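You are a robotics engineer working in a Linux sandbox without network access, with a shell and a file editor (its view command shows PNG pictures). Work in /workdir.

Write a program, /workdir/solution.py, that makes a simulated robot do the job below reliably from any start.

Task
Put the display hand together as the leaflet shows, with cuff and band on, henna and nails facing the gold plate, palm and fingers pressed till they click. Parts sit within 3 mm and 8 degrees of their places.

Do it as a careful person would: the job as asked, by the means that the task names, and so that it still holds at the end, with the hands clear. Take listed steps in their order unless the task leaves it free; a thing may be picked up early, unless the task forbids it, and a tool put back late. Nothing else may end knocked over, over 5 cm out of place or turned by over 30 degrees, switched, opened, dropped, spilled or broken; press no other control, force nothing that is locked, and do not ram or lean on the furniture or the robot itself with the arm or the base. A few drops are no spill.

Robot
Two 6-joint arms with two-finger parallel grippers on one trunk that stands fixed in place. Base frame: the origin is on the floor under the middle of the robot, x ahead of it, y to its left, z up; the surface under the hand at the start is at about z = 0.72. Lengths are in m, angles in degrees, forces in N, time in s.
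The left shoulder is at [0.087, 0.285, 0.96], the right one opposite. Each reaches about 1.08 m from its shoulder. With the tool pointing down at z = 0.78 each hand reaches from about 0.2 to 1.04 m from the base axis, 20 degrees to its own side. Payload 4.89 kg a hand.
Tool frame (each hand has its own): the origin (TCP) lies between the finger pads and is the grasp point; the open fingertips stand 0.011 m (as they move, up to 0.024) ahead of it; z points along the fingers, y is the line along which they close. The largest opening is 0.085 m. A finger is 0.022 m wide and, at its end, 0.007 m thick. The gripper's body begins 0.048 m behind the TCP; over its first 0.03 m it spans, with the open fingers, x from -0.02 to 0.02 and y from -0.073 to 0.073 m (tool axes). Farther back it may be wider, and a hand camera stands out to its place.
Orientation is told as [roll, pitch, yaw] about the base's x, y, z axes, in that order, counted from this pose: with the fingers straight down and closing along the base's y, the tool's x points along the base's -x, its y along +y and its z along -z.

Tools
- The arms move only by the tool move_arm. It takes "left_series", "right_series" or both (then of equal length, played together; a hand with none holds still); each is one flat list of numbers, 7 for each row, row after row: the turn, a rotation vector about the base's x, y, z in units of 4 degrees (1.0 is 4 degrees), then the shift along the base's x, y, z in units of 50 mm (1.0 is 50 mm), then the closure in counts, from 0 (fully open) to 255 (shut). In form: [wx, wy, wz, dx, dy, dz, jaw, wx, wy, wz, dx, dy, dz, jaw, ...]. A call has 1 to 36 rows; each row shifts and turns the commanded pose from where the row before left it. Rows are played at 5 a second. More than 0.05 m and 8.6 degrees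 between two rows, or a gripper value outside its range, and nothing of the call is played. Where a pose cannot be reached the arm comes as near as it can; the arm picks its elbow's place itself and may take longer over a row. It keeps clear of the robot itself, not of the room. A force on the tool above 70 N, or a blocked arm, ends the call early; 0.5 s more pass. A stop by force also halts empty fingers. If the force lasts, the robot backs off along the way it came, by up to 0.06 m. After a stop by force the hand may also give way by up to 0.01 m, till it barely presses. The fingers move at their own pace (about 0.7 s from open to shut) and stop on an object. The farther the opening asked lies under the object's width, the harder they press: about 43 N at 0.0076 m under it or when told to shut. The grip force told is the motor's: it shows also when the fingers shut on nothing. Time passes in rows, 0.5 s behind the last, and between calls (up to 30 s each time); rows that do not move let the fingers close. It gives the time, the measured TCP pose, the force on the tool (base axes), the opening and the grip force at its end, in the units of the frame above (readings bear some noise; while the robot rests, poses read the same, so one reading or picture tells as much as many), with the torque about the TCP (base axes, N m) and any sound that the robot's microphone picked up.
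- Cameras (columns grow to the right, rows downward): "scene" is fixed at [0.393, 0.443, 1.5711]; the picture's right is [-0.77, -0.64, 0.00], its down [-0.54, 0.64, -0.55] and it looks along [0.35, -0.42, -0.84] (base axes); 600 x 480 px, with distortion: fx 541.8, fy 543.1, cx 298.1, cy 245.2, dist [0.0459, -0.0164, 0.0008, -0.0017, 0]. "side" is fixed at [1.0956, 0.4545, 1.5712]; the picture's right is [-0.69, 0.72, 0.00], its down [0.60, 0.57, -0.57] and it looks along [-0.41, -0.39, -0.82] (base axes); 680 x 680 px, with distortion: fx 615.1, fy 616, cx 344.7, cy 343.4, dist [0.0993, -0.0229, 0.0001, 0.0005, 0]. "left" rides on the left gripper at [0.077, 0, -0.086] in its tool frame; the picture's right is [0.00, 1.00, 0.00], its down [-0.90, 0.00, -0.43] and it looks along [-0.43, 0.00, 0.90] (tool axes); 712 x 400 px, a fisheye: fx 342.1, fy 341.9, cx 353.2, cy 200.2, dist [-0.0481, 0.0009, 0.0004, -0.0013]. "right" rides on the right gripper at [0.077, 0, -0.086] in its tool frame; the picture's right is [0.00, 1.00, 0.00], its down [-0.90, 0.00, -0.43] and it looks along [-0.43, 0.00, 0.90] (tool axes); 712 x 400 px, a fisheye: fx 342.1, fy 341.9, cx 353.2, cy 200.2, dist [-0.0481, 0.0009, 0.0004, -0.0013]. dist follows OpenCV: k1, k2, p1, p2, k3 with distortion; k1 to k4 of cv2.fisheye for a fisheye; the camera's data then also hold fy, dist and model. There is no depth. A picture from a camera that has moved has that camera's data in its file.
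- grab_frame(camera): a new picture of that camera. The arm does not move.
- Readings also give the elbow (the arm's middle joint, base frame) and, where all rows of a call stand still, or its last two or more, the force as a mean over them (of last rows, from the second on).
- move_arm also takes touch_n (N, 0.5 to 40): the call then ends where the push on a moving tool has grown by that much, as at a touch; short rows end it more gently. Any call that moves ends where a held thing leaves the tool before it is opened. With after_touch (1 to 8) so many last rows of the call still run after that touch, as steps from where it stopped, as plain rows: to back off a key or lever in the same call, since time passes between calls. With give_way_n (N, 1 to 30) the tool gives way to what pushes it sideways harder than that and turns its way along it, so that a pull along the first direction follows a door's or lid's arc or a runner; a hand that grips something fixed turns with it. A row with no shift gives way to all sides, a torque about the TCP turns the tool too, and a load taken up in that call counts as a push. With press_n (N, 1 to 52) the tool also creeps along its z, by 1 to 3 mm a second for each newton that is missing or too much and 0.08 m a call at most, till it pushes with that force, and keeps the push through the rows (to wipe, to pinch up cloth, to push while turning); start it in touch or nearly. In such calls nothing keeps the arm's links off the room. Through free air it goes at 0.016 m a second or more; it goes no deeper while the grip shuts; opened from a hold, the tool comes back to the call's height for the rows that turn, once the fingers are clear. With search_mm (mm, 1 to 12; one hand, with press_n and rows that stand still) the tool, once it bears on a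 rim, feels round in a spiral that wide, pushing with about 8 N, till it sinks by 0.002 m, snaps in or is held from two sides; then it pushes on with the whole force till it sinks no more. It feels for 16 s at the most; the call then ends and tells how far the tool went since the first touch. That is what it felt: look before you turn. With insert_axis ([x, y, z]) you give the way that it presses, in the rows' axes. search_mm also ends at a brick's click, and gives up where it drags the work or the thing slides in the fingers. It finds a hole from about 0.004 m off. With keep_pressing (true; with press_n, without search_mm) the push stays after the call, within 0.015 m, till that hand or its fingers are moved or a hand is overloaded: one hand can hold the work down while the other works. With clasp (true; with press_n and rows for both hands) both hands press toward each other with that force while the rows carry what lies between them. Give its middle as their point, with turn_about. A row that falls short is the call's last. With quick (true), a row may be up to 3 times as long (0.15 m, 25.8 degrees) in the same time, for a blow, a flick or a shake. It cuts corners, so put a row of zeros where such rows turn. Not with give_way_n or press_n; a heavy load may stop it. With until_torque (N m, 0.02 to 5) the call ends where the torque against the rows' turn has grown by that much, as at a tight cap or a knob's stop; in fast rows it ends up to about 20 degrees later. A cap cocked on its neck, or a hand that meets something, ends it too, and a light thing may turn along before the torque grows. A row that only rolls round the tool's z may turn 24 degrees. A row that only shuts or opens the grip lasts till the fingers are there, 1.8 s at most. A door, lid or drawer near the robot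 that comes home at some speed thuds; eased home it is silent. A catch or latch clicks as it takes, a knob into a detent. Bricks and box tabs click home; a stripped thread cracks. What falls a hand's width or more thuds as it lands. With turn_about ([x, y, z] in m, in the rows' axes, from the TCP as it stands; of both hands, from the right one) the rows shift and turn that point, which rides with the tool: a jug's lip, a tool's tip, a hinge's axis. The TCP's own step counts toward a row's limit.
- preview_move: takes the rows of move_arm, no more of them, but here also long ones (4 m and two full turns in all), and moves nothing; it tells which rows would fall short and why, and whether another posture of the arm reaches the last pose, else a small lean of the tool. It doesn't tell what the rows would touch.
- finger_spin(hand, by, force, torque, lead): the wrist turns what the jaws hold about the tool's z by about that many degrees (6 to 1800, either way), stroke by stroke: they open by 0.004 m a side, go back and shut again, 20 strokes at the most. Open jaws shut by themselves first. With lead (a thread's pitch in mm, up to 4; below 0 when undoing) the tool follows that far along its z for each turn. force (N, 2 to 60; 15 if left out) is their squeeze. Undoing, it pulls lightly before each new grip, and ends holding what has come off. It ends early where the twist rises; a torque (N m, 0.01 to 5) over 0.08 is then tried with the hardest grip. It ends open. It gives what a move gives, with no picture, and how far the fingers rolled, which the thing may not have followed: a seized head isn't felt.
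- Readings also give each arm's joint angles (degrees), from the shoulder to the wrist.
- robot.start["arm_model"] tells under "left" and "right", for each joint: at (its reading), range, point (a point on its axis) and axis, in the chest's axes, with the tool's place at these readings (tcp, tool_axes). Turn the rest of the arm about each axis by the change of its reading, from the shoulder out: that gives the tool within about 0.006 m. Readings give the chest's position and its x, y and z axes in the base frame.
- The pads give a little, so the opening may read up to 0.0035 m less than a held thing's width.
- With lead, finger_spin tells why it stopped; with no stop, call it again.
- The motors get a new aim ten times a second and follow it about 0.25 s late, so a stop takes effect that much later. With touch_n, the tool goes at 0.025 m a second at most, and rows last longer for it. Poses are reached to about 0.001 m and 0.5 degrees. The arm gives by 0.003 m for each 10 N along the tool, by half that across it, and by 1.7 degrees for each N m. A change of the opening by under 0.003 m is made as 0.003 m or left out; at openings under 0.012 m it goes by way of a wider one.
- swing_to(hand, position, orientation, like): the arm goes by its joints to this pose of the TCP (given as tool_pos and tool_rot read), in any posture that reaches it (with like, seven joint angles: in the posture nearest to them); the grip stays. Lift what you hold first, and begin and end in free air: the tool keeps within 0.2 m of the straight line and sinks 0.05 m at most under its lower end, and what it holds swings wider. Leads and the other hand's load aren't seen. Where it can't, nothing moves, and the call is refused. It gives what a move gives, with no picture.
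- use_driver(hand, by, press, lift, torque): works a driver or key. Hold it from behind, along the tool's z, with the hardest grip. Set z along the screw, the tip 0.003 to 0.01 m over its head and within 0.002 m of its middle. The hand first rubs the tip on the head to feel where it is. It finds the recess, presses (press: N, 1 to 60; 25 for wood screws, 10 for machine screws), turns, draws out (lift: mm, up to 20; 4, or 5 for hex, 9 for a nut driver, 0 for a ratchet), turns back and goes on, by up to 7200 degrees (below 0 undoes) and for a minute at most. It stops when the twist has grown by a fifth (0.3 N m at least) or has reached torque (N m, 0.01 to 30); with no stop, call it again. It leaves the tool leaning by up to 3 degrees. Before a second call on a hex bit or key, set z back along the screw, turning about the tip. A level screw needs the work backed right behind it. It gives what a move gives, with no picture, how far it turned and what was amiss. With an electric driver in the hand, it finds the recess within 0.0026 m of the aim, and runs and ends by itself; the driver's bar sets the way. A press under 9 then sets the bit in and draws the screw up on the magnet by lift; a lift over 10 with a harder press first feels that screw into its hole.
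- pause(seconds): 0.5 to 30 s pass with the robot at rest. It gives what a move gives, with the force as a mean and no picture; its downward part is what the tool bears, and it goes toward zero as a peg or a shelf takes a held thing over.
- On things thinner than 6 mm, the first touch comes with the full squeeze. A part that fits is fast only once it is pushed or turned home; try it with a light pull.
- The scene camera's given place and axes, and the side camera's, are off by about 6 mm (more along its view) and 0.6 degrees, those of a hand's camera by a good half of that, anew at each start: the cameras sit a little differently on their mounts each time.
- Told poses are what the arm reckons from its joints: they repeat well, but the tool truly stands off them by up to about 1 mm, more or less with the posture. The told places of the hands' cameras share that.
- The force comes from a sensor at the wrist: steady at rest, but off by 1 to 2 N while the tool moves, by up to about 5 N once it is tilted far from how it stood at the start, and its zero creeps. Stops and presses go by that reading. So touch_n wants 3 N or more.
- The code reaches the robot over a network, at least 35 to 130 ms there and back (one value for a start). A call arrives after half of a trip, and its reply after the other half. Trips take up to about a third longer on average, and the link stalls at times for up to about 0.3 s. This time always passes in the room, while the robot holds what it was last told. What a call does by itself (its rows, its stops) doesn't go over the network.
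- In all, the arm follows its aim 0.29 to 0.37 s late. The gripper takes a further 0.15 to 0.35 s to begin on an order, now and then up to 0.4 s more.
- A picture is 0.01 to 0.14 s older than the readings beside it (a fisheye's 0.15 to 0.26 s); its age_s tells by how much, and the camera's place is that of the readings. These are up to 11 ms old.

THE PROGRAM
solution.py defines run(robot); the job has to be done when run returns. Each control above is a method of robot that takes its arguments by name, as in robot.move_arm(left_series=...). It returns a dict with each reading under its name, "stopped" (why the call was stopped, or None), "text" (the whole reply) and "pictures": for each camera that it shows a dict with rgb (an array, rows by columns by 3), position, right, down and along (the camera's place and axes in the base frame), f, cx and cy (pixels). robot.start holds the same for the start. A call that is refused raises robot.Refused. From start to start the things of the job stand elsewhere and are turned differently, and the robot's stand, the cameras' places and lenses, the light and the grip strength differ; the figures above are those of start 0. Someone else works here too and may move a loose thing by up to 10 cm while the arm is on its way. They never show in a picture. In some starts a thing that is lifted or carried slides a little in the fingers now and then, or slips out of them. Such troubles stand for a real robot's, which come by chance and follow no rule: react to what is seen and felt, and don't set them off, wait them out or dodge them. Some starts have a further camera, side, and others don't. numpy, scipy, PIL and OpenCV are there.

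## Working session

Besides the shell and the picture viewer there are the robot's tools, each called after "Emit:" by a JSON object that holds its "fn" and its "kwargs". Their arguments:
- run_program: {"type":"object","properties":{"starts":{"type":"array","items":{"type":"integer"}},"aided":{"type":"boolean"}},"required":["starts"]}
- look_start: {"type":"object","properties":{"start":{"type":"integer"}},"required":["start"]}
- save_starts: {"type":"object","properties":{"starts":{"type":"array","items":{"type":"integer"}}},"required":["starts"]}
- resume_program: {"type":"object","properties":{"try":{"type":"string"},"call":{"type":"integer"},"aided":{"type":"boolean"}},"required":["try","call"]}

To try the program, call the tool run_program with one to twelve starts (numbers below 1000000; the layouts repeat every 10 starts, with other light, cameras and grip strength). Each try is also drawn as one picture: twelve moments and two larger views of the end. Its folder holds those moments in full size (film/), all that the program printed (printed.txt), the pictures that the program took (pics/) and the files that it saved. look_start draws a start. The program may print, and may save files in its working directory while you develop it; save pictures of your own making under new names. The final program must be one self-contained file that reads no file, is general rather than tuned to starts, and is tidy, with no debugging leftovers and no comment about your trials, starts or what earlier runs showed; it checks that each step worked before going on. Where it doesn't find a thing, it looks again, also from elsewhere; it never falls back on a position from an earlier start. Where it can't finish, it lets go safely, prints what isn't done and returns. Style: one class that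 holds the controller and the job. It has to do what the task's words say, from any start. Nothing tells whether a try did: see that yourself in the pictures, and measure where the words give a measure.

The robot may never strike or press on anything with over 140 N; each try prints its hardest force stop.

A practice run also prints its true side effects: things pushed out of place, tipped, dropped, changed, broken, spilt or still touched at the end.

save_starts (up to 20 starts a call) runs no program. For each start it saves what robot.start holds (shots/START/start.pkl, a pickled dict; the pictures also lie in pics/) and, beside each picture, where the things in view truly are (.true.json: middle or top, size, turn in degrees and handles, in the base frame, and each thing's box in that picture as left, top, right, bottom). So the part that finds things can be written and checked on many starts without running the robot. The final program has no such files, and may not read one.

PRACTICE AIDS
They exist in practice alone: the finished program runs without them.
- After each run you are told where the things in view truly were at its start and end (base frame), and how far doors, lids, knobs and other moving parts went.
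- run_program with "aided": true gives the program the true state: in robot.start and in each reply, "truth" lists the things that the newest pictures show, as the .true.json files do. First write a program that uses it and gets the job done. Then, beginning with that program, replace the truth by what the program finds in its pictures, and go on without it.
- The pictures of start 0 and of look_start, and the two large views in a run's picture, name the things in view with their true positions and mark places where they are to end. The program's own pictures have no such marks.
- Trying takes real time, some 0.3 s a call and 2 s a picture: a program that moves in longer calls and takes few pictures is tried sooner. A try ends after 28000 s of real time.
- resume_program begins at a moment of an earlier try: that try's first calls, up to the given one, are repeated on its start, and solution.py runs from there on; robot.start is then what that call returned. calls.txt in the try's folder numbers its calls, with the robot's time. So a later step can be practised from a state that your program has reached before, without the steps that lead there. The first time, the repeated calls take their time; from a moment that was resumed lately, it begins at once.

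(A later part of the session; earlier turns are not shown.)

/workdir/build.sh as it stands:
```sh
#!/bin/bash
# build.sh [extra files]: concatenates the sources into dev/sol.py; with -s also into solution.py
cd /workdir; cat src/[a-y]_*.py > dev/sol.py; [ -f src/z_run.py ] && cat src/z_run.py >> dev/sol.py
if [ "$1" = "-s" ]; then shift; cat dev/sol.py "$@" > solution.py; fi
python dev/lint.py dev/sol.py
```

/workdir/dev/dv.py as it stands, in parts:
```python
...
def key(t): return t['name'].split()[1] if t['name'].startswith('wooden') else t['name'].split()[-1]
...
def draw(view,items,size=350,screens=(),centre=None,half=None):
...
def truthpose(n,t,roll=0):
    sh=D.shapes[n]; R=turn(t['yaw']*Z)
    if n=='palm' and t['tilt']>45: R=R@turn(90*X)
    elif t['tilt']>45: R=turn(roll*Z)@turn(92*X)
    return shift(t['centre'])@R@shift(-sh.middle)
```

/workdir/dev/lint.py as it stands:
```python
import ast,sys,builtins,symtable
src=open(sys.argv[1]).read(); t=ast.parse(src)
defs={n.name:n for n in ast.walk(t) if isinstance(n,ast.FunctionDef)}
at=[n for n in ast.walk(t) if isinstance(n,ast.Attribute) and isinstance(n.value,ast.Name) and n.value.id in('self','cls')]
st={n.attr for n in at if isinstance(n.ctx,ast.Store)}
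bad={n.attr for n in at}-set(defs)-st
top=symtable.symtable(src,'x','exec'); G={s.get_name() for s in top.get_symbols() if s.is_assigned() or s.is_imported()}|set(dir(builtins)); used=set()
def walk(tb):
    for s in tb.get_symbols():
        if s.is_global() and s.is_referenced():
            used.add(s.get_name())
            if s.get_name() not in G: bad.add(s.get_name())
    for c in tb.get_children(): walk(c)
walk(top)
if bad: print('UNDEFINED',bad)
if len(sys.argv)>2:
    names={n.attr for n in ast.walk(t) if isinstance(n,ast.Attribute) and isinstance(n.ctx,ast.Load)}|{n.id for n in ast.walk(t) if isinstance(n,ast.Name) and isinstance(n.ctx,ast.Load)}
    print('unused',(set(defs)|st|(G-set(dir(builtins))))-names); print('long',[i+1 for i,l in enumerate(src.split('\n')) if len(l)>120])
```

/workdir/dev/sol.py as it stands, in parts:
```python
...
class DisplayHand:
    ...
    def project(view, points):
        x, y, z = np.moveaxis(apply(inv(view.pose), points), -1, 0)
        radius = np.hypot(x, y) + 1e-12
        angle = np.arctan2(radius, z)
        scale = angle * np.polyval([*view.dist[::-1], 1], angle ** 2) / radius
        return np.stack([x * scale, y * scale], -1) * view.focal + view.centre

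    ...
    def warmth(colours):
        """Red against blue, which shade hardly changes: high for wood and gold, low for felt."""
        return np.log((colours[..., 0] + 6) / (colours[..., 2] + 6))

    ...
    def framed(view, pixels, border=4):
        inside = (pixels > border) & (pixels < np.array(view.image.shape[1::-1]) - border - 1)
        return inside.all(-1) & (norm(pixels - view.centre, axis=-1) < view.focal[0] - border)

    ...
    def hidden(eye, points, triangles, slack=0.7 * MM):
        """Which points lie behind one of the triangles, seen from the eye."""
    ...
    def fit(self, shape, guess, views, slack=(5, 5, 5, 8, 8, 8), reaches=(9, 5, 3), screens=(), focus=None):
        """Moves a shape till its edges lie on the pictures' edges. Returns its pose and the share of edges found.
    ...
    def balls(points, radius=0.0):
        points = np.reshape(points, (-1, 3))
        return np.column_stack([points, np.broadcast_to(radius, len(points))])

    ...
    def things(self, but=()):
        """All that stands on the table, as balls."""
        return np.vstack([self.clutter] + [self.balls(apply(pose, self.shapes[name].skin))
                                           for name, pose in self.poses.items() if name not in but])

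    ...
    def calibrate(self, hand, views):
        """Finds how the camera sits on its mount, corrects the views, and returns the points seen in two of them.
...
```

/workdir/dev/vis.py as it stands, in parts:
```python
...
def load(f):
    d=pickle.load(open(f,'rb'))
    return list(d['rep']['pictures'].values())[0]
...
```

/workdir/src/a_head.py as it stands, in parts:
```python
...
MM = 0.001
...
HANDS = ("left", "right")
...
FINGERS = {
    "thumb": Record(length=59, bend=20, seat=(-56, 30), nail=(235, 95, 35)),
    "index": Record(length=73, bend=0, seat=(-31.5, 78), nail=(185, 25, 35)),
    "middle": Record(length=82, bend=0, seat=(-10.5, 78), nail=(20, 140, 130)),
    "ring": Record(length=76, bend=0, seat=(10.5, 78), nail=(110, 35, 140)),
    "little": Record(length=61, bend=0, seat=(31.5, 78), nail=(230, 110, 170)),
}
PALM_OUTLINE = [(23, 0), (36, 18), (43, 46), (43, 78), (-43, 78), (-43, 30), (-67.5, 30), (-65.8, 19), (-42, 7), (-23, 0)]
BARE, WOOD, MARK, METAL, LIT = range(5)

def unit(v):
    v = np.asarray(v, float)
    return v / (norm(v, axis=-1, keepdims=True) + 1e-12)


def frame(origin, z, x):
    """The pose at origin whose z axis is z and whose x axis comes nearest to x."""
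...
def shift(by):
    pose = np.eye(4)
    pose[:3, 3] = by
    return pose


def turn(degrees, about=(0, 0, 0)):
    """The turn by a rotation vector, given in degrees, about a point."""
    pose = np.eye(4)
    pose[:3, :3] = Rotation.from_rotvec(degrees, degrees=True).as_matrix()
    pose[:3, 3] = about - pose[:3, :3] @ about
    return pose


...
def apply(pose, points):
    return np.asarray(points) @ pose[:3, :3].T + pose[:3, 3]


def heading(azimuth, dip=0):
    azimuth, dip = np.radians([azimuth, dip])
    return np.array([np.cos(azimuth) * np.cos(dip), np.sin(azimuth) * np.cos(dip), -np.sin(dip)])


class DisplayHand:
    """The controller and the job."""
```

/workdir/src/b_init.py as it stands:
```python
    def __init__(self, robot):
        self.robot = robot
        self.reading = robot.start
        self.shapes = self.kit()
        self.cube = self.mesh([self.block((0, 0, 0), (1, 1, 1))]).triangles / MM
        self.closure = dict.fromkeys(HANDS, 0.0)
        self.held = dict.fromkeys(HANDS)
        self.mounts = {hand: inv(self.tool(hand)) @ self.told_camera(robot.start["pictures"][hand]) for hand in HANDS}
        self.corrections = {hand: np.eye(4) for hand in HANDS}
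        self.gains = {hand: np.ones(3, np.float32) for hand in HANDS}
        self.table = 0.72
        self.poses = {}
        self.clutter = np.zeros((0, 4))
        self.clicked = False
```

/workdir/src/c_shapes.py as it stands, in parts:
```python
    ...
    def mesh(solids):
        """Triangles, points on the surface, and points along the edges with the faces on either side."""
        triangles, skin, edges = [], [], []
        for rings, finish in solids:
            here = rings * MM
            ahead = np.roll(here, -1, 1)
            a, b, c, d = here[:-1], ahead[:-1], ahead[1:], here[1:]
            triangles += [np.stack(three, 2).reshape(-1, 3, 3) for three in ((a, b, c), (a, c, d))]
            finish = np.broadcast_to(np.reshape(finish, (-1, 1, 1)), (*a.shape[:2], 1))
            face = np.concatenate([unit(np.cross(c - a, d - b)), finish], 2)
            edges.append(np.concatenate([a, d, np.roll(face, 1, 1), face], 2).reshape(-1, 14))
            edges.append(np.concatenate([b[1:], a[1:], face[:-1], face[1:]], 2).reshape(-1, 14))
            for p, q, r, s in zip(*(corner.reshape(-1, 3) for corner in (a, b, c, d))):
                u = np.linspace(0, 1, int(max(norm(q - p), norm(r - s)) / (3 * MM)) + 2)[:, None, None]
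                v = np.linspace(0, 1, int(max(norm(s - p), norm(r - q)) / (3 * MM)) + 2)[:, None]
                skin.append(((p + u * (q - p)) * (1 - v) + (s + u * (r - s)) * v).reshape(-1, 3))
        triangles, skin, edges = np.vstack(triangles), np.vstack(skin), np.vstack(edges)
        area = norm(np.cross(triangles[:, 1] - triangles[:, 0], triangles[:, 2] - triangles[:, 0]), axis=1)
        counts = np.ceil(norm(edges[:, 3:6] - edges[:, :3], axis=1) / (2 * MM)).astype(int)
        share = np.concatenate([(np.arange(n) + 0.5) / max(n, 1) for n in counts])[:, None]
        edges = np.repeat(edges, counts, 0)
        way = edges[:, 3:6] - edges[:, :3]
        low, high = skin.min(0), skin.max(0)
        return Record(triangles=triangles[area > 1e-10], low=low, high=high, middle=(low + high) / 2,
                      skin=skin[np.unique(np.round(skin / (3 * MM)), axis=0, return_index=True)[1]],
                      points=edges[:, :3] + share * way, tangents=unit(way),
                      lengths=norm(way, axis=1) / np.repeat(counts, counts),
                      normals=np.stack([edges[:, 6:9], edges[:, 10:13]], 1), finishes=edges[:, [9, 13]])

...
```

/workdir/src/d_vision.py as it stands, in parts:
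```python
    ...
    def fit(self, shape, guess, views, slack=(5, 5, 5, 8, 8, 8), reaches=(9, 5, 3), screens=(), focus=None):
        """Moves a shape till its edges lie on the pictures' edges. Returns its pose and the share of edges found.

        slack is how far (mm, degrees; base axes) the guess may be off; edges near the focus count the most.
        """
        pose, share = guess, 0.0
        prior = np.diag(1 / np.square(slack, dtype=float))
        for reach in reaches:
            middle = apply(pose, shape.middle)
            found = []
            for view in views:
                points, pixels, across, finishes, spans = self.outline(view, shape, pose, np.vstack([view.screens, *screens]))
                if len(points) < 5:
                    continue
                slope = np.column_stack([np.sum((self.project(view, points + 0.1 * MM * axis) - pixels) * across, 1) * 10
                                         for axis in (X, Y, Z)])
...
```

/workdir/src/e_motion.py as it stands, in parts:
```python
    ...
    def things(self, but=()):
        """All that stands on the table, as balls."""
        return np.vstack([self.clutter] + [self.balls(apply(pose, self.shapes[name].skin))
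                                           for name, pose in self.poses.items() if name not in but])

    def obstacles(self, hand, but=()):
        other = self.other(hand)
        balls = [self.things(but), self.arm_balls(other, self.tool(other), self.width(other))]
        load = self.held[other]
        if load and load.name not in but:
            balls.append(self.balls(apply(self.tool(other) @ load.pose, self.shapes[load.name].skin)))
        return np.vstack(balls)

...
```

View /workdir/w/a.png

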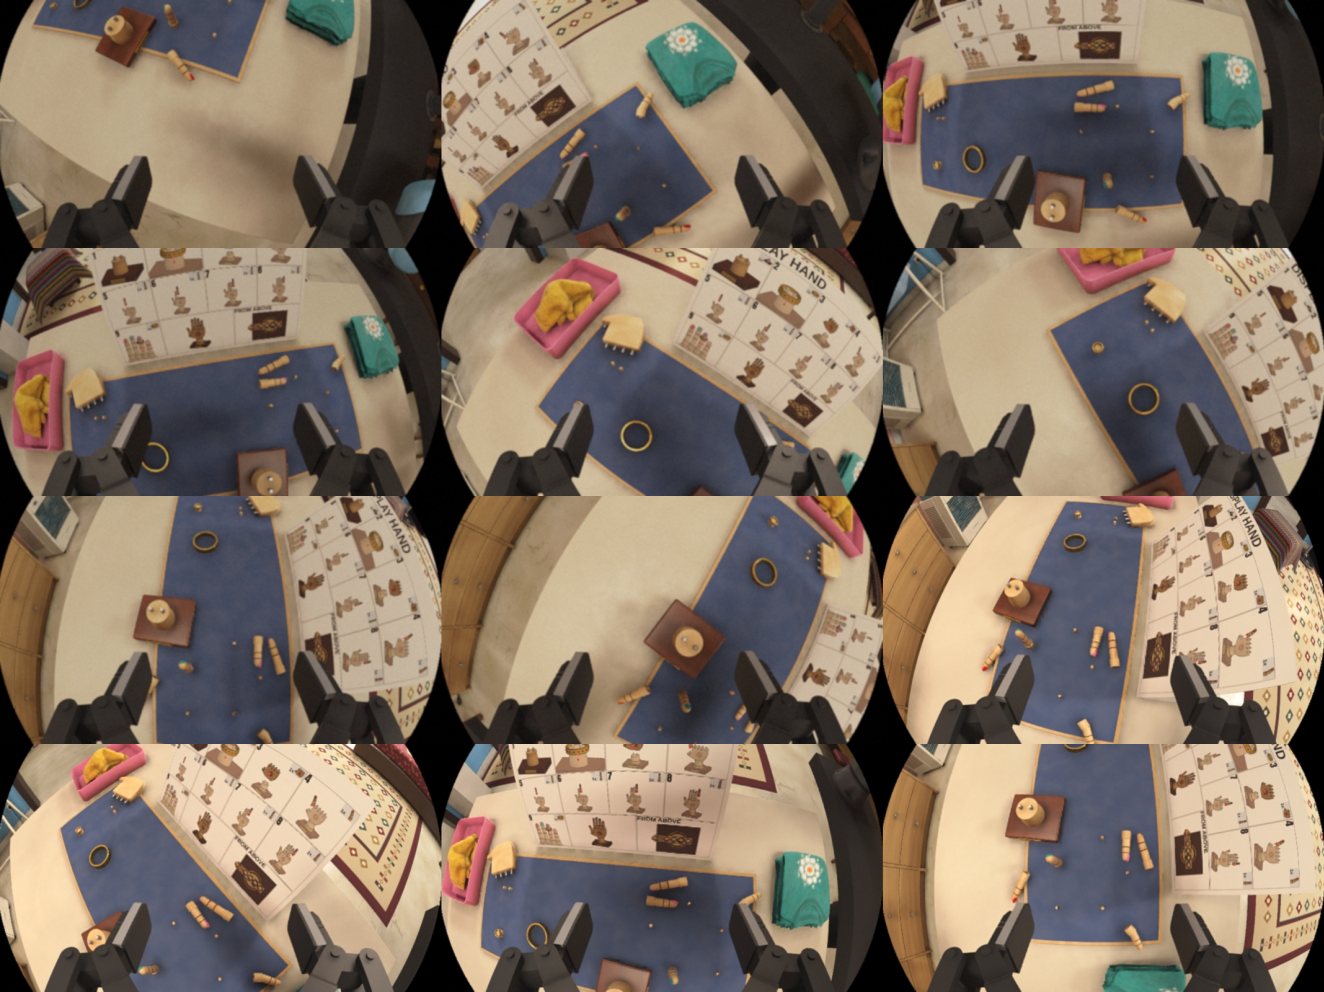

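```bash
cd /workdir; cp -r runs/015_start5 runs/016_start5
cat > src/h_find.py <<'E'
    # ---- Finding the parts ----

    def plan_view(self, views, grid, height):
        """The colours that the views show on a level grid over the table, and how much each of them counts."""
        points = np.dstack([grid, np.full(grid.shape[:2], self.table + height)])
        colours, weights = [], []
        for view in views:
            eye, pixels = view.pose[:3, 3], self.project(view, points)
            steepness = unit(eye - points)[..., 2]
            seen = self.framed(view, pixels) & (steepness > 0.5)
            seen[seen] = ~np.concatenate([self.hidden(eye, some, view.screens) for some in np.array_split(points[seen], 20)])
            colours.append(self.colours(view, pixels))
            weights.append(seen * steepness ** 4 + 1e-9)
        return np.array(colours), np.array(weights)

    def wood_map(self, views, grid, height):
        """Near 1 where all views show wood or gold at that height, near 0 over felt and bare table."""
        colours, weights = self.plan_view(views, grid, height)
        wood = np.clip((self.warmth(colours) - 0.04) / 0.22, 0.03, 1)
        return (np.average(np.sqrt(wood), 0, weights) ** 2 * (weights.sum(0) > 0.01)).astype(np.float32)

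    @staticmethod
    def grid(low, high, cell):
        return np.dstack(np.meshgrid(np.arange(low[0], high[0], cell), np.arange(low[1], high[1], cell)))

    def balance(self, hand, views):
        """Sets the camera's colour gains so that the table comes out grey."""
        colours, weights = self.plan_view(views, self.grid(*WORK_AREA, 0.01), 0)
        colours = colours[(weights > 0.01) & (colours.max(-1) < 248)]
        table = np.median(colours[colours.mean(1) > np.percentile(colours.mean(1), 65)], 0)
        gains = (table.mean() / table).astype(np.float32)
        self.gains[hand] = self.gains[hand] * gains
        for view in views:
            view.image = view.image * gains

    def find_board(self, views):
        grid = self.grid(*WORK_AREA, 2 * CELL)
        colours, weights = self.plan_view(views, grid, FELT)
        blue = (self.warmth(colours) < -0.3) & (colours[..., 2] > 1.2 * colours[..., 1])
        blue = (np.average(blue, 0, weights) > 0.5) & (weights.sum(0) > 0.01)
        count, labels, stats, _ = cv2.connectedComponentsWithStats(blue.astype(np.uint8))
        if count < 2:
            raise RuntimeError("the board is not to be seen")
        middle, size, angle = cv2.minAreaRect(grid[labels == 1 + stats[1:, -1].argmax()].astype(np.float32))
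        self.board = Record(pose=shift((*middle, self.table)) @ turn(angle * Z), half=np.array(size) / 2 + 0.008)

    def off_board(self, points):
        """How far points lie beside the board; negative over it."""
        return (np.abs(apply(inv(self.board.pose), points)[..., :2]) - self.board.half).max(-1)

    def level(self, point):
        return self.table + FELT * (self.off_board(point) < 0)

    def map_clutter(self, points):
        """Keeps what stands around the board: the leaflet as a whole sheet, the rest as columns."""
        points = points[(points[:, :2] > np.add(WORK_AREA[0], (0, -0.1))).all(1) & (points[:, :2] < WORK_AREA[1]).all(1)
                        & (np.abs(points[:, 2] - self.table - 0.22) < 0.2) & (self.off_board(points) > 0)]
        best, rng = np.zeros(len(points), bool), np.random.default_rng(0)
        for a, b, c in rng.choice(points, (300, 3)):
            normal = unit(np.cross(b - a, c - a))
            flat = np.abs((points - a) @ normal) < 3 * MM
            if norm(normal[:2]) > 0.4 and flat.sum() > best.sum():
                best = flat
        crowded = cKDTree(points).query(points, 6)[0][:, -1] < 0.025
        rest = points[crowded & ~best & (cKDTree(self.things()[:, :3]).query(points)[0] > 0.03)]
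        rest = rest[np.unique(np.round(rest / 0.015), axis=0, return_index=True)[1]]
        if np.sum(best & crowded) > 50:
            sheet = points[best & crowded]
            normal = np.linalg.svd(sheet - sheet.mean(0), full_matrices=False)[2][2]
            normal *= np.sign(normal[2])
            plane = frame(sheet.mean(0), normal, np.cross(Z, normal))
            spread = apply(inv(plane), sheet)
            foot = (self.table - plane[2, 3]) / plane[2, 1]
            face = self.grid((spread[:, 0].min() - 0.02, foot), spread.max(0) + 0.025, 0.008).reshape(-1, 2)
            self.clutter = self.balls(apply(plane, np.column_stack([face, np.full(len(face), -0.004)])), 0.006)
            rest = rest[cKDTree(self.clutter[:, :3]).query(rest)[0] > 0.04]
        rest = rest[rest[:, 2] < self.table + 0.12]
        columns = np.linspace(rest, rest * [1, 1, 0] + self.table * Z, 5)
        self.clutter = np.vstack([self.clutter, self.balls(columns, 0.015)])

    def rests(self, name):
        """The ways in which a part lies or stands: its pose over the support, and the turns that tell it apart."""
        if name in FINGERS:
            lying = [90, -90] if name == "thumb" else [92]
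            ways = [(tip, range(0, 360, 10)) for tip in lying] + [(0, range(0, 360, 30 if name == "thumb" else 360))]
        elif name == "palm":
            ways = [(tip, range(0, 360, 8)) for tip in (90, -90, 0)]
        else:
            ways = [(0, range(0, 180, 5 if name == "stand" else 180))]
        for tip, yaws in ways:
            pose = turn(tip * X) @ shift(-self.shapes[name].middle)
            yield shift(-apply(pose, self.shapes[name].skin)[:, 2].min() * Z) @ pose, yaws

    def footprint(self, name, pose, corner, size, above=-np.inf):
        mask = np.zeros(size, np.uint8)
        triangles = apply(pose, self.shapes[name].triangles)
        for triangle in triangles[triangles[..., 2].max(1) > above]:
            cv2.fillConvexPoly(mask, np.int32((triangle[:, :2] - corner) / CELL * 16), 1, shift=4)
        return mask

    def guesses(self, name, grid, maps, count):
        """The resting poses whose footprint stands out best in the low or the high wood map."""
        half = int(norm(self.shapes[name].high - self.shapes[name].low) / 2 / CELL) + 5
        for rest, yaws in self.rests(name):
            upright = rest[2, 2] > 0.9 and name in (*FINGERS, "palm")
            mask = self.footprint(name, rest, -half * CELL, (2 * half + 1,) * 2, SLICES[1] - FELT if upright else -1)
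            core = mask if name == "cuff" else cv2.erode(mask, cv2.getStructuringElement(cv2.MORPH_CROSS, (3, 3)))
            border = cv2.dilate(mask, cv2.getStructuringElement(cv2.MORPH_ELLIPSE, (7, 7))) - mask
            if name == "band":
                cv2.circle(border, (half, half), 5, 0, -1)
            template = np.float32(core / core.sum() - border / border.sum())
            turned = [cv2.warpAffine(template, cv2.getRotationMatrix2D((half, half), -yaw, 1), mask.shape) for yaw in yaws]
            scores = np.array([cv2.filter2D(maps[int(upright)], -1, kernel) for kernel in turned])
            for _ in range(count):
                k, row, column = np.unravel_index(scores.argmax(), scores.shape)
                if scores[k, row, column] < 0.25:
                    break
                spot = np.array([*grid[row, column], 0])
                pose = shift(spot + self.level(spot) * Z) @ turn(yaws[k] * Z)
                variants = [np.eye(4)]
                if name == "band":
                    variants.append(shift(0.01 * Z))
                elif name in FINGERS and not upright:
                    variants.append(turn(180 * Z))
                for variant in variants:
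                    yield scores[k, row, column], pose @ variant @ rest
                scores[:, norm(grid - spot[:2], axis=2) < 0.014] = 0

    def candidates(self, name, views, grid, maps, count):
        """Fitted poses of a part with their scores."""
        shape, found = self.shapes[name], []
        for contrast, guess in self.guesses(name, grid, maps, count):
            middle = apply(guess, shape.middle)
            near = [view for view in views if self.framed(view, self.project(view, middle), 15)]
            near.sort(key=lambda view: norm(view.pose[:3, 3] - middle))
            pose, share = self.fit(shape, guess, near[:4], (4, 4, 2, 4, 4, 8), (7, 4, 3))
            found.append(Record(name=name, pose=pose, share=share, score=share + 0.5 * contrast))
        return found

    def survey(self, views, names):
        """Finds the board and the named parts in pictures of the whole table; no two of them may overlap."""
        self.find_board(views)
        grid = self.grid(*WORK_AREA, CELL)
        maps = [self.wood_map(views, grid, height) for height in SLICES]
        for group in (["stand"], ["palm"], ["cuff"], list(FINGERS), ["band"]):
            group = [name for name in group if name in names]
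            for name in group:
                self.poses.pop(name, None)
            found = [each for name in group for each in self.candidates(name, views, grid, maps, 3 + 6 * (name in FINGERS))]
            for each in sorted(found, key=lambda each: -each.score):
                if each.name not in self.poses and each.share > 0.4 and not self.overlaps(each.name, each.pose):
                    self.poses[each.name] = each.pose
                    self.dbg = getattr(self, "dbg", []) + [each]

    def overlaps(self, name, pose):
        others = [apply(at, self.shapes[other].skin)[:, :2] for other, at in self.poses.items() if other != name]
        mine = apply(pose, self.shapes[name].skin)[:, :2]
        return bool(others) and np.mean(cKDTree(np.vstack(others)).query(mine)[0] < 2 * MM) > 0.3

E
python - <<'E'
s=open('/workdir/src/a_head.py').read()
s=s.replace('''BARE, WOOD''','''FELT = 0.007

# Pictures are mapped onto this part of the table, in cells of this size, at two heights.
WORK_AREA = ((0.22, -0.26), (1.22, 0.44))
CELL = 0.002
SLICES = (0.013, 0.05)
BARE, WOOD''')
open('/workdir/src/a_head.py','w').write(s)
E
./build.sh; cd dev; cat > t6.py <<'E'
from dv import *
def setup(s):
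    S=pickle.load(open(f'/workdir/runs/016_start{s}/survey.pkl','rb'))
    d=DisplayHand(Record(start=pickle.load(open(f'/workdir/shots/{s}/start.pkl','rb')))); d.reading=S['reading']; P=[]
    for h in HANDS:
        for v in S[h]: v.image=v.image.astype(np.float32)
        P.append(d.calibrate(h,S[h])); d.balance(h,S[h])
    return d,S,np.vstack(P),{key(t):t for t in S['truth'].values()}
if __name__=='__main__':
  ims=[]
  for s in map(int,sys.argv[1:]):
    t0=time.time(); d,S,P,T=setup(s); t1=time.time()
    d.survey(S['left'],['stand','palm','cuff','band',*FINGERS]); d.map_clutter(P)
    print(s,f'{t1-t0:.0f}s {time.time()-t1:.0f}s',d.board.pose[:2,3]*1000,d.board.half*1000,len(P),len(d.clutter),' '.join(f"{e.name[:3]} {norm(apply(e.pose,d.shapes[e.name].middle)-T[e.name]['centre'])/MM:.1f}/{e.share:.2f}/{2*(e.score-e.share):.1f}" for e in d.dbg))
    g=d.grid(*WORK_AREA,CELL); im=np.dstack([d.wood_map(S['left'],g,h) for h in (.05,.013,.013)]); im=(im*255).astype(np.uint8).copy()
    for b in d.clutter[::3]: cv2.circle(im,tuple(((b[:2]-WORK_AREA[0])/CELL).astype(int).tolist()),0,(0,0,255))
    ims.append(im[::-1]); d.robot=None; pickle.dump((d,S,T),open(f'/tmp/sv{s}.pkl','wb'))
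  cv2.imwrite('/workdir/w/a.png',grid(ims[:9],3))
E
python t6.py 0 1 2 3 5 6 7 8 9 4
```

```text
0 2s 8s [789.55  23.82] [143.37 348.17] 2653 2420 sta 1.5/0.66/0.7 pal 1.2/0.68/0.7 cuf 1.0/0.77/0.7 lit 1.3/0.83/0.9 rin 1.7/0.80/0.9 thu 1.8/0.74/0.9 ind 1.5/0.76/0.8 mid 1.6/0.52/0.7 ban 0.2/0.60/0.7
1 2s 8s [790.  20.] [346. 140.] 2740 3817 sta 1.2/0.64/0.7 pal 1.1/0.67/0.7 cuf 1.8/0.77/0.7 ind 0.5/0.86/0.9 lit 1.6/0.81/0.9 thu 0.9/0.79/0.9 rin 1.5/0.72/0.8 mid 1.0/0.54/0.7 ban 0.9/0.63/0.7
2 2s 8s [790.  18.] [346. 142.] 2750 2447 sta 0.6/0.68/0.7 pal 1.4/0.73/0.7 cuf 1.4/0.71/0.5 rin 1.5/0.85/0.9 thu 1.4/0.82/0.9 lit 1.2/0.83/0.8 ind 1.5/0.79/0.8 mid 0.8/0.55/0.7 ban 0.9/0.66/0.7
3 2s 8s [790.  20.] [346. 140.] 2633 3941 sta 0.8/0.66/0.7 pal 1.9/0.79/0.8 cuf 0.8/0.75/0.6 thu 1.5/0.84/0.9 rin 1.7/0.84/0.9 ind 1.4/0.84/0.9 lit 1.5/0.75/0.8 mid 0.9/0.54/0.7 ban 0.7/0.62/0.6
5 1s 8s [790.  20.] [346. 140.] 2363 3525 sta 1.1/0.62/0.6 cuf 1.3/0.71/0.7 rin 0.9/0.80/0.9 lit 2.1/0.75/0.9 ind 0.7/0.62/0.7 thu 1.9/0.56/0.7 mid 0.5/0.49/0.7 ban 1.0/0.58/0.7
6 2s 8s [790.  20.] [346. 140.] 2510 3825 sta 0.5/0.62/0.6 pal 2.0/0.70/0.6 cuf 1.3/0.70/0.5 lit 1.8/0.77/0.9 rin 1.7/0.80/0.8 thu 1.9/0.75/0.9 ind 1.2/0.78/0.8 mid 1.4/0.52/0.7 ban 0.8/0.60/0.7
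7 1s 8s [790.  20.] [346. 140.] 2459 2469 sta 1.2/0.65/0.7 pal 1.5/0.71/0.7 rin 0.8/0.84/0.9 lit 1.3/0.78/0.9 ind 1.6/0.77/0.8 thu 1.0/0.61/0.8 mid 1.0/0.47/0.7 ban 0.2/0.56/0.7
8 2s 8s [792.  18.] [142. 348.] 2803 3781 sta 1.9/0.68/0.6 pal 2.7/0.77/0.8 cuf 1.8/0.72/0.5 rin 2.5/0.85/0.8 ind 1.9/0.73/0.8 thu 3.1/0.72/0.8 lit 2.6/0.73/0.7 mid 0.9/0.53/0.7 ban 2.2/0.66/0.6
9 2s 8s [790.  18.] [346. 142.] 2525 2342 sta 0.6/0.70/0.8 pal 2.2/0.69/0.6 cuf 1.0/0.67/0.4 rin 1.0/0.82/0.9 lit 1.8/0.81/0.9 ind 1.6/0.81/0.8 thu 1.4/0.70/0.8 mid 0.7/0.49/0.7 ban 0.3/0.59/0.6
4 2s 8s [790.  18.] [346. 142.] 2527 2442 sta 1.1/0.67/0.7 pal 1.4/0.78/0.8 cuf 0.8/0.76/0.7 rin 1.7/0.83/0.9 thu 1.7/0.75/0.9 ind 0.7/0.72/0.7 lit 2.1/0.61/0.7 mid 0.9/0.50/0.7 ban 0.7/0.63/0.7
```

View /workdir/w/a.png

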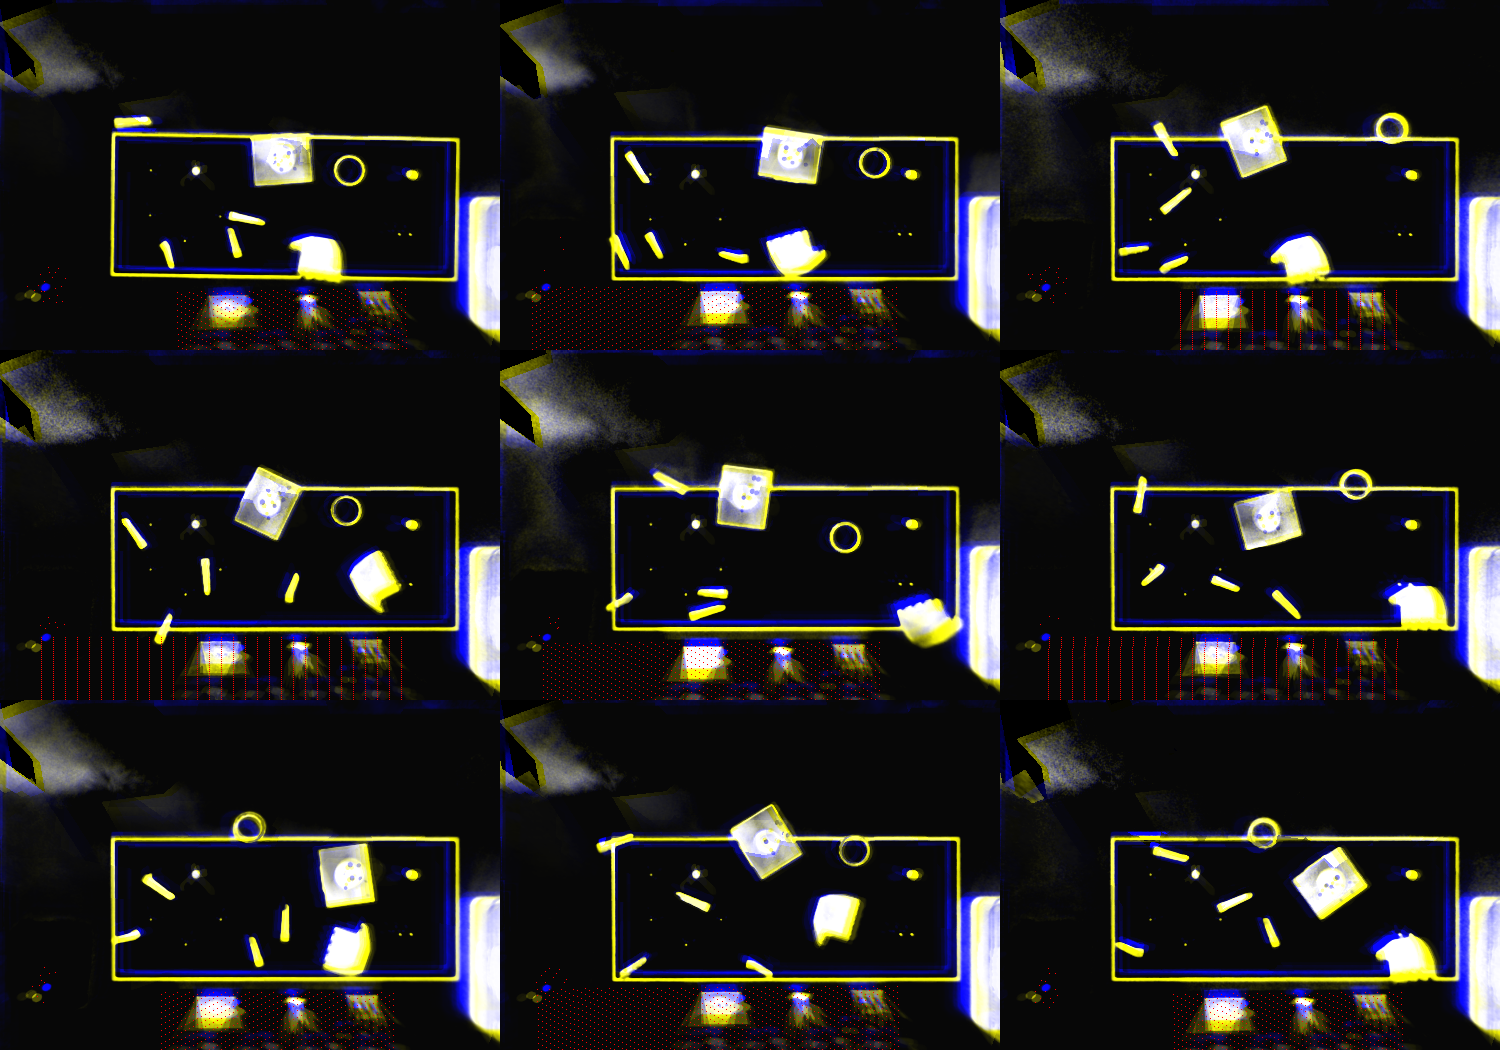

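```bash
cd /workdir; python - <<'E'
def sub(f,a,b,new):
    s=open(f).read(); i=s.index(a); j=s.index(b,i) if b else len(s); open(f,'w').write(s[:i]+new+s[j:])
def rep(f,a,b):
    s=open(f).read(); assert a in s,a; open(f,'w').write(s.replace(a,b))
open('dev/ed.py','w').write('''def sub(f,a,b,new):
    f='/workdir/src/'+f+'.py'; s=open(f).read(); i=s.index(a); j=s.index(b,i) if b else len(s); open(f,'w').write(s[:i]+new+s[j:])
def rep(f,a,b):
    f='/workdir/src/'+f+'.py'; s=open(f).read(); assert a in s,a; open(f,'w').write(s.replace(a,b))
''')
f='src/h_find.py'
sub(f,'        middle, size, angle = cv2','    def off_board','''        middle, size, angle = cv2.minAreaRect(grid[labels == 1 + stats[1:, -1].argmax()].astype(np.float32))
        angle = (angle + 90 * (size[0] >= size[1])) % 180 - 90
        pose = shift((*middle, self.table)) @ turn(angle * Z)
        if "post" in self.poses:
            self.poses["post"] = pose @ inv(self.board.pose) @ self.poses["post"]
        self.board = Record(pose=pose, half=np.sort(size)[::-1] / 2 + 0.012)

''')
sub(f,'    def map_clutter','    def rests','''    def rested(self, name, pose):
        """The pose, raised or lowered onto its support if it is all but there."""
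        skin = apply(pose, self.shapes[name].skin)
        gap = np.min(skin[:, 2] - self.level(skin))
        if name == "band" and gap > POST / 2:
            gap -= POST
        return shift(-gap * Z) @ pose if abs(gap) < 3 * MM and np.ptp(self.level(skin)) == 0 else pose

    def find_leaflet(self, points):
        """The leaning sheet among the points that were seen in two views, as balls."""
        points = points[(np.abs(points - (0.75, 0, self.table + 0.25)) < (0.5, 0.45, 0.17)).all(1)]
        best = points[:0]
        for a, b, c in np.random.default_rng(0).choice(points, (300, 3)) if len(points) else []:
            normal = unit(np.cross(b - a, c - a))
            flat = points[np.abs((points - a) @ normal) < 3 * MM]
            if norm(normal[:2]) > 0.4 and len(flat) > len(best):
                best = flat
        if len(best) < 50:
            raise RuntimeError("the leaflet is not to be seen")
        sheet = best[cKDTree(best).query(best, 6)[0][:, -1] < 0.03]
        normal = np.linalg.svd(sheet - sheet.mean(0), full_matrices=False)[2][2]
        normal *= np.sign(normal[2])
        plane = frame(sheet.mean(0), normal, np.cross(Z, normal))
        spread = apply(inv(plane), sheet)
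        foot = (self.table - plane[2, 3]) / plane[2, 1]
        face = self.grid((spread[:, 0].min() - 0.02, foot), spread.max(0) + 0.025, 0.008).reshape(-1, 2)
        return self.balls(apply(plane, np.column_stack([face, np.full(len(face), -0.004)])), 0.006)

    def map_clutter(self, views):
        """Whatever else stands beside the board, as low columns."""
        grid = self.grid(*WORK_AREA, 0.01)
        colours, weights = self.plan_view(views, grid, 0.045)
        spots = np.dstack([grid, np.full(grid.shape[:2], self.table)])
        self.clutter = self.leaflet
        strange = ((np.average(np.abs(self.warmth(colours)) > 0.3, 0, weights) > 0.6) & (weights.sum(0) > 0.01)
                   & (self.off_board(spots) > 0.01) & (cKDTree(self.things()[:, :2]).query(grid)[0] > 0.02))
        strange = cv2.morphologyEx(strange.astype(np.uint8), cv2.MORPH_OPEN, np.ones((4, 4))) > 0
        self.clutter = np.vstack([self.leaflet] + [self.balls(spots[strange] + up * Z, 0.008) for up in (0.02, 0.04, 0.055)])

''')
rep(f,'''            for _ in range(count):
''','''            for _ in range({"palm": 5, "peg": 14}.get(name, 9 if name in FINGERS else 4)):
''')
rep(f,'''                scores[:, norm(grid - spot[:2], axis=2) < 0.014] = 0
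''','''                alike = np.cos(np.radians(np.array(yaws) - yaws[k])) > (0.9 if name == "palm" else -2)
                scores[alike[:, None, None] & (norm(grid - spot[:2], axis=2) < 0.014)] = 0
''')
rep(f,'def guesses(self, name, grid, maps, count)','def guesses(self, name, grid, maps)')
sub(f,'    def candidates','    def overlaps','''    def candidates(self, name, views, grid, maps, screens=()):
        """Fitted poses of a part with their scores."""
        shape = self.shapes[name]
        for contrast, guess in self.guesses(name, grid, maps):
            middle = apply(guess, shape.middle)
            near = [view for view in views if self.framed(view, self.project(view, middle), 15)]
            near.sort(key=lambda view: norm(view.pose[:3, 3] - middle))
            slack = (3, 3, 0.1, 0.1, 0.1, 0.1) if name == "peg" else (4, 4, 2, 4, 4, 8)
            pose, share = self.fit(shape, guess, near[:4], slack, (9, 7, 4, 3)[name != "palm":], screens)
            yield Record(name=name, pose=pose, share=share, score=share + 0.5 * contrast)

    def find_parts(self, views, names):
        """Finds the named parts in pictures of the whole table, the large ones first; no two may overlap."""
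        grid = self.grid(*WORK_AREA, CELL)
        maps = [self.wood_map(views, grid, height) for height in SLICES]
        for group in (["stand"], ["palm"], ["cuff"], list(FINGERS), ["band"]):
            found = [each for name in group if name in names for each in self.candidates(name, views, grid, maps)]
            for each in sorted(found, key=lambda each: -each.score):
                if each.name not in self.poses and each.share > 0.4 and not self.overlaps(each.name, each.pose):
                    self.poses[each.name] = self.rested(each.name, each.pose)

    def find_pegs(self, views):
        grid = self.grid(*WORK_AREA, CELL)
        wood = self.wood_map(views, grid, SLICES[0], -0.25)
        wood[self.off_board(np.dstack([grid, wood])) > -0.015] = 0
        for name, pose in self.poses.items():
            wood[cv2.dilate(self.footprint(name, pose, WORK_AREA[0], wood.shape), None) > 0] = 0
        found = self.candidates("peg", views, grid, [wood], self.screens())
        self.pegs = [each.pose for each in found if each.score > 0.7 and not self.overlaps("peg", each.pose)]

    def screens(self, but=()):
        return [apply(pose, self.shapes[name].triangles) for name, pose in self.poses.items() if name not in but]

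    def face_plate(self, views):
        """Turns the stand's pose round if the gold plate is on its other side."""
        evidence = 0
        for view, (sign, yaw) in product(views, ((1, 0), (-1, 180))):
            pose = self.poses["stand"] @ turn(yaw * Z)
            points = apply(pose, [[(x * MM, -0.05, z * MM) for x in range(-50, 51, 2)] for z in (8, 10, 12)])
            pixels = self.project(view, points)
            squareness = unit(points[1, 25] - view.pose[:3, 3]) @ pose[:3, 1]
            if squareness > 0.15 and self.framed(view, pixels).all() and not self.hidden(view.pose[:3, 3], points[1], view.screens).any():
                colours = self.colours(view, pixels).mean(0)
                yellow = (colours[:, 1] - colours[:, 2]) / (colours.sum(1) + 15)
                evidence += sign * squareness * (yellow[16:35].mean() - yellow[np.r_[:8, -8:0]].mean() - 0.04)
                if self.dbg: print('plate', sign, round(squareness,2), round(yellow[16:35].mean() - yellow[np.r_[:8, -8:0]].mean(),3), end=';')
        if evidence < 0:
            self.poses["stand"] = self.poses["stand"] @ turn(180 * Z)

    @staticmethod
    def nail_likeness(colours, name):
        """How surely colours are those of a finger's nail, by their hue as it departs from the wood's."""
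        hue = np.log((colours[..., ::2] + 12) / (colours[..., 1:2] + 12)) - WOOD_HUE
        way = heading(FINGERS[name].nail)[:2]
        return np.clip((hue @ way - 0.2) / 0.25, 0, 1) * np.clip((unit(hue) @ way - 0.8) / 0.1, 0, 1)

    def face_nail(self, name, pose, views, colour=None):
        """Rolls a finger's pose till its nail covers the nail-coloured pixels. Returns it and how well they agree."""
        finger = FINGERS[name]
        end = pose @ turn(-finger.bend * Y, 0.016 * Z) @ shift((finger.length - 8.4) * MM * Z)
        sights = []
        for view in views:
            eye = view.pose[:3, 3]
            window = self.grid((-0.012,) * 2, (0.012,) * 2, 0.4 * MM)
            points = end[:3, 3] + window @ frame(eye, end[:3, 3] - eye, view.pose[:3, 0])[:3, :2].T
            pixels = self.project(view, points)
            likeness = self.nail_likeness(self.colours(view, pixels), colour or name).ravel()
            points = points.reshape(-1, 3)
            ways = unit(points - eye)
            seen = self.framed(view, pixels).ravel() & ~self.hidden(eye, points, view.screens)
            sights.append((apply(inv(end), points[seen]) / MM, ways[seen] @ end[:3, :3], likeness[seen]))
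        points, ways, likeness = map(np.concatenate, zip(*sights))
        wood = np.full(len(points), -40.0)
        for _ in range(40):
            at = points + wood[:, None] * ways
            wood += np.minimum(norm(np.maximum(at * [1, 1, 0.91], [-np.inf, -np.inf, 0]), axis=1) - 6.95, 5)

        def nail(roll):
            local = np.diag(1 / np.append(NAIL_SIZE, 1)) @ inv(turn(roll * Z) @ shift(NAIL_PLACE) @ turn(NAIL_LEAN * X))
            start, way = apply(local, points), ways @ local[:3, :3].T
            a, b = np.sum(way * way, 1), np.sum(start * way, 1)
            inside = 1 - np.sum(start * start, 1) + b * b / a
            entry = -b / a - np.sqrt(np.maximum(inside, 0) / a)
            return np.clip(0.5 + 5 * inside, 0, 1) * np.clip(0.5 + 3 * (wood - entry), 0, 1)

        rolls = np.arange(0, 1 if finger.bend else 360, 8)
        likeness = likeness * np.max([nail(roll) for roll in range(0, 360, 20)], 0)

        def agreement(roll):
            cover = nail(roll)
            return 2 * cover @ likeness / (cover @ cover + likeness @ likeness + 10)

        roll = max(rolls, key=agreement)
        if not finger.bend:
            roll = max(roll + np.arange(-6, 6.1, 0.5), key=agreement)
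        return pose @ turn(roll * Z), agreement(roll)

''')
rep(f,'def wood_map(self, views, grid, height):','def wood_map(self, views, grid, height, least=0.04):')
rep(f,'(self.warmth(colours) - 0.04)','(self.warmth(colours) - least)')
rep('src/a_head.py','FELT = 0.007','''FELT, POST = 0.007, 0.01
NAIL_SIZE, NAIL_PLACE, NAIL_LEAN = (5.2, 2.2, 8), (0, -5.8, 0.5), 6
WOOD_HUE = (0.12, -0.2)''')
for a,b in (('(235, 95, 35)',-15),('(185, 25, 35)',15),('(20, 140, 130)',165),('(110, 35, 140)',65),('(230, 110, 170)',55)): rep('src/a_head.py',a,str(b))
rep('src/b_init.py','        self.clutter = np.zeros((0, 4))\n','        self.pegs = []\n        self.board = None\n        self.leaflet = self.clutter = np.zeros((0, 4))\n        self.dbg = False\n')
sub('src/e_motion.py','        return np.vstack([self.clutter]','    def obstacles','''        placed = [item for item in self.poses.items() if item[0] not in but] + [("peg", pose) for pose in self.pegs]
        return np.vstack([self.clutter] + [self.balls(apply(pose, self.shapes[name].skin)) for name, pose in placed])

''')
rep('src/c_shapes.py','low=low, high=high, middle=(low + high) / 2,','low=low, high=high, middle=(low + high) / 2,\n                      round=np.ptp([*high[:2], *-low[:2]]) < 0.1 * MM,')
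rep('src/d_vision.py','''        for reach in reaches:''','''        prior[3:, 3:] += 1e4 * shape.round * np.outer(guess[:3, 2], guess[:3, 2])
        for reach in reaches:''')
E
./build.sh; cd dev; python - <<'E'
s=open('t6.py').read(); i=s.index("    d.survey("); j=s.index("    g=d.grid")
open('t6.py','w').write(s[:i]+'''    V=S['left']; d.dbg=True; d.leaflet=d.find_leaflet(P); d.find_board(V); d.find_parts(V,['stand','palm','cuff','band',*FINGERS]); d.find_pegs(V); d.map_clutter(V); d.face_plate(V)
    M,q=d.face_nail('middle',d.poses['middle'],V); yw=lambda T:np.degrees(np.arctan2(T[1,0],T[0,0])).round()
    print('\\n',s,len(d.poses),max(norm(apply(p,d.shapes[n].middle)-T[n]['centre'])/MM for n,p in d.poses.items()).round(1),'yaw',yw(d.poses['stand'])-T['stand']['yaw'],yw(M),round(q,2),'leaf',(d.leaflet[:,:3].min(0)-T['leaflet']['centre']+np.array(T['leaflet']['size'])/2)//MM,(d.leaflet[:,:3].max(0)-T['leaflet']['centre']-np.array(T['leaflet']['size'])/2)//MM,sorted((p[:2,3]*1000).round().astype(int).tolist() for p in d.pegs))
'''+s[j:])
E
python t6.py 0 1 2 3 5 6 7 8 9 4 | tr -d ' ' | sed 's/plate//g'
```

```text
-10.210.076;
091.7yaw0.097.00.86leaf[-17.31.-3.][14.5.1.][[519,8],[521,98],[589,-43],[660,6],[1018,-30],[1040,-30]]
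-10.180.156;
191.8yaw0.0100.00.92leaf[-16.27.-3.][13.1.15.][[520,0],[520,90],[590,-50],[660,0],[1018,-30],[1040,-30]]
-10.37-0.035;-10.23-0.039;-10.3-0.032;
291.6yaw0.0100.00.9leaf[-11.30.-3.][11.1.9.][[520,-1],[520,89],[590,-51],[660,-1],[1019,-31],[1041,-31]]
-10.570.161;10.220.007;-10.150.108;
391.6yaw0.0101.00.9leaf[-14.28.-3.][22.1.16.][[520,0],[520,90],[590,-50],[660,0],[1041,-30]]
-10.480.152;-10.150.098;
581.9yaw0.097.00.88leaf[-15.31.-3.][13.1.9.][[521,0],[521,90],[591,-50],[661,0],[1016,-85],[1020,-30],[1022,-106],[1042,-30]]
-10.34-0.039;
691.9yaw0.0100.00.88leaf[-14.26.-3.][24.2.15.][[519,0],[519,90],[589,-50],[660,0],[1018,-30],[1040,-29]]
-10.570.153;-10.290.16;
782.5yaw0.099.00.92leaf[-28.31.-3.][16.0.8.][[520,0],[521,90],[591,-50],[661,0],[1020,-31],[1042,-30]]
-10.330.135;-10.320.097;-10.370.123;
892.6yaw0.097.00.84leaf[-13.32.-3.][17.3.9.][[521,-1],[521,89],[591,-51],[661,0],[1021,-31],[1044,-30]]
-10.60.164;-10.190.141;-10.340.148;
992.2yaw0.0102.00.89leaf[-16.38.-3.][21.2.-5.][[520,-1],[520,89],[590,-51],[660,0],[1020,-31],[1042,-30]]
-10.310.177;
491.2yaw0.0102.00.89leaf[-15.30.-3.][15.2.9.][[520,-1],[520,90],[590,-51],[661,-1],[1020,-31],[1042,-31],[1051,82]]
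```

```bash
cd /workdir/dev; cat > t7.py <<'E'
from dv import *
ims=[]
for s in (5,7):
    d,S,T=pickle.load(open(f'/tmp/sv{s}.pkl','rb')); V=S['left']
    n=[n for n in ['stand','palm','cuff','band',*FINGERS] if n not in d.poses][0]
    g=d.grid(*WORK_AREA,CELL); maps=[d.wood_map(V,g,h) for h in SLICES]; print(s,n,T[n]['centre'],T[n]['yaw'])
    for e in sorted(d.candidates(n,V,g,maps),key=lambda e:-e.score)[:5]: print(apply(e.pose,d.shapes[n].middle)*1000,np.degrees(np.arctan2(e.pose[1,0],e.pose[0,0])).round(),e.pose[2,:3],round(e.share,2),round(e.score,2),d.overlaps(n,e.pose))
    G=truthpose(n,T[n]); m=np.array(T[n]['centre']); near=sorted([v for v in V if d.framed(v,d.project(v,m),15)],key=lambda v:norm(v.pose[:3,3]-m))[:4]
    P,q=d.fit(d.shapes[n],G,near); print(q); ims+=[draw(v,[(d.shapes[n],P)],250) for v in near]
cv2.imwrite('/workdir/w/a.png',grid(ims,4))
E
python t7.py
```

```text
5 palm [1.073, -0.097, 0.739] -163.0
[ 622.18 -191.96  730.99] 3.0 [ 0.13  0.88 -0.47] 0.35 0.65 False
[ 625.   -193.57  729.67] -178.0 [ 0.03 -0.9  -0.43] 0.33 0.63 False
[ 629.11 -199.94  729.8 ] 104.0 [ 0.4  -0.91 -0.12] 0.35 0.63 False
[ 640.11 -185.89  730.52] -179.0 [-0.04  0.9   0.44] 0.32 0.62 False
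[ 615.13 -186.57  732.72] 1.0 [ 0.04 -0.93  0.37] 0.29 0.6 False
0.6701675641061504
7 cuff [0.717, 0.183, 0.732] -13.0
0.5764843162470301
```

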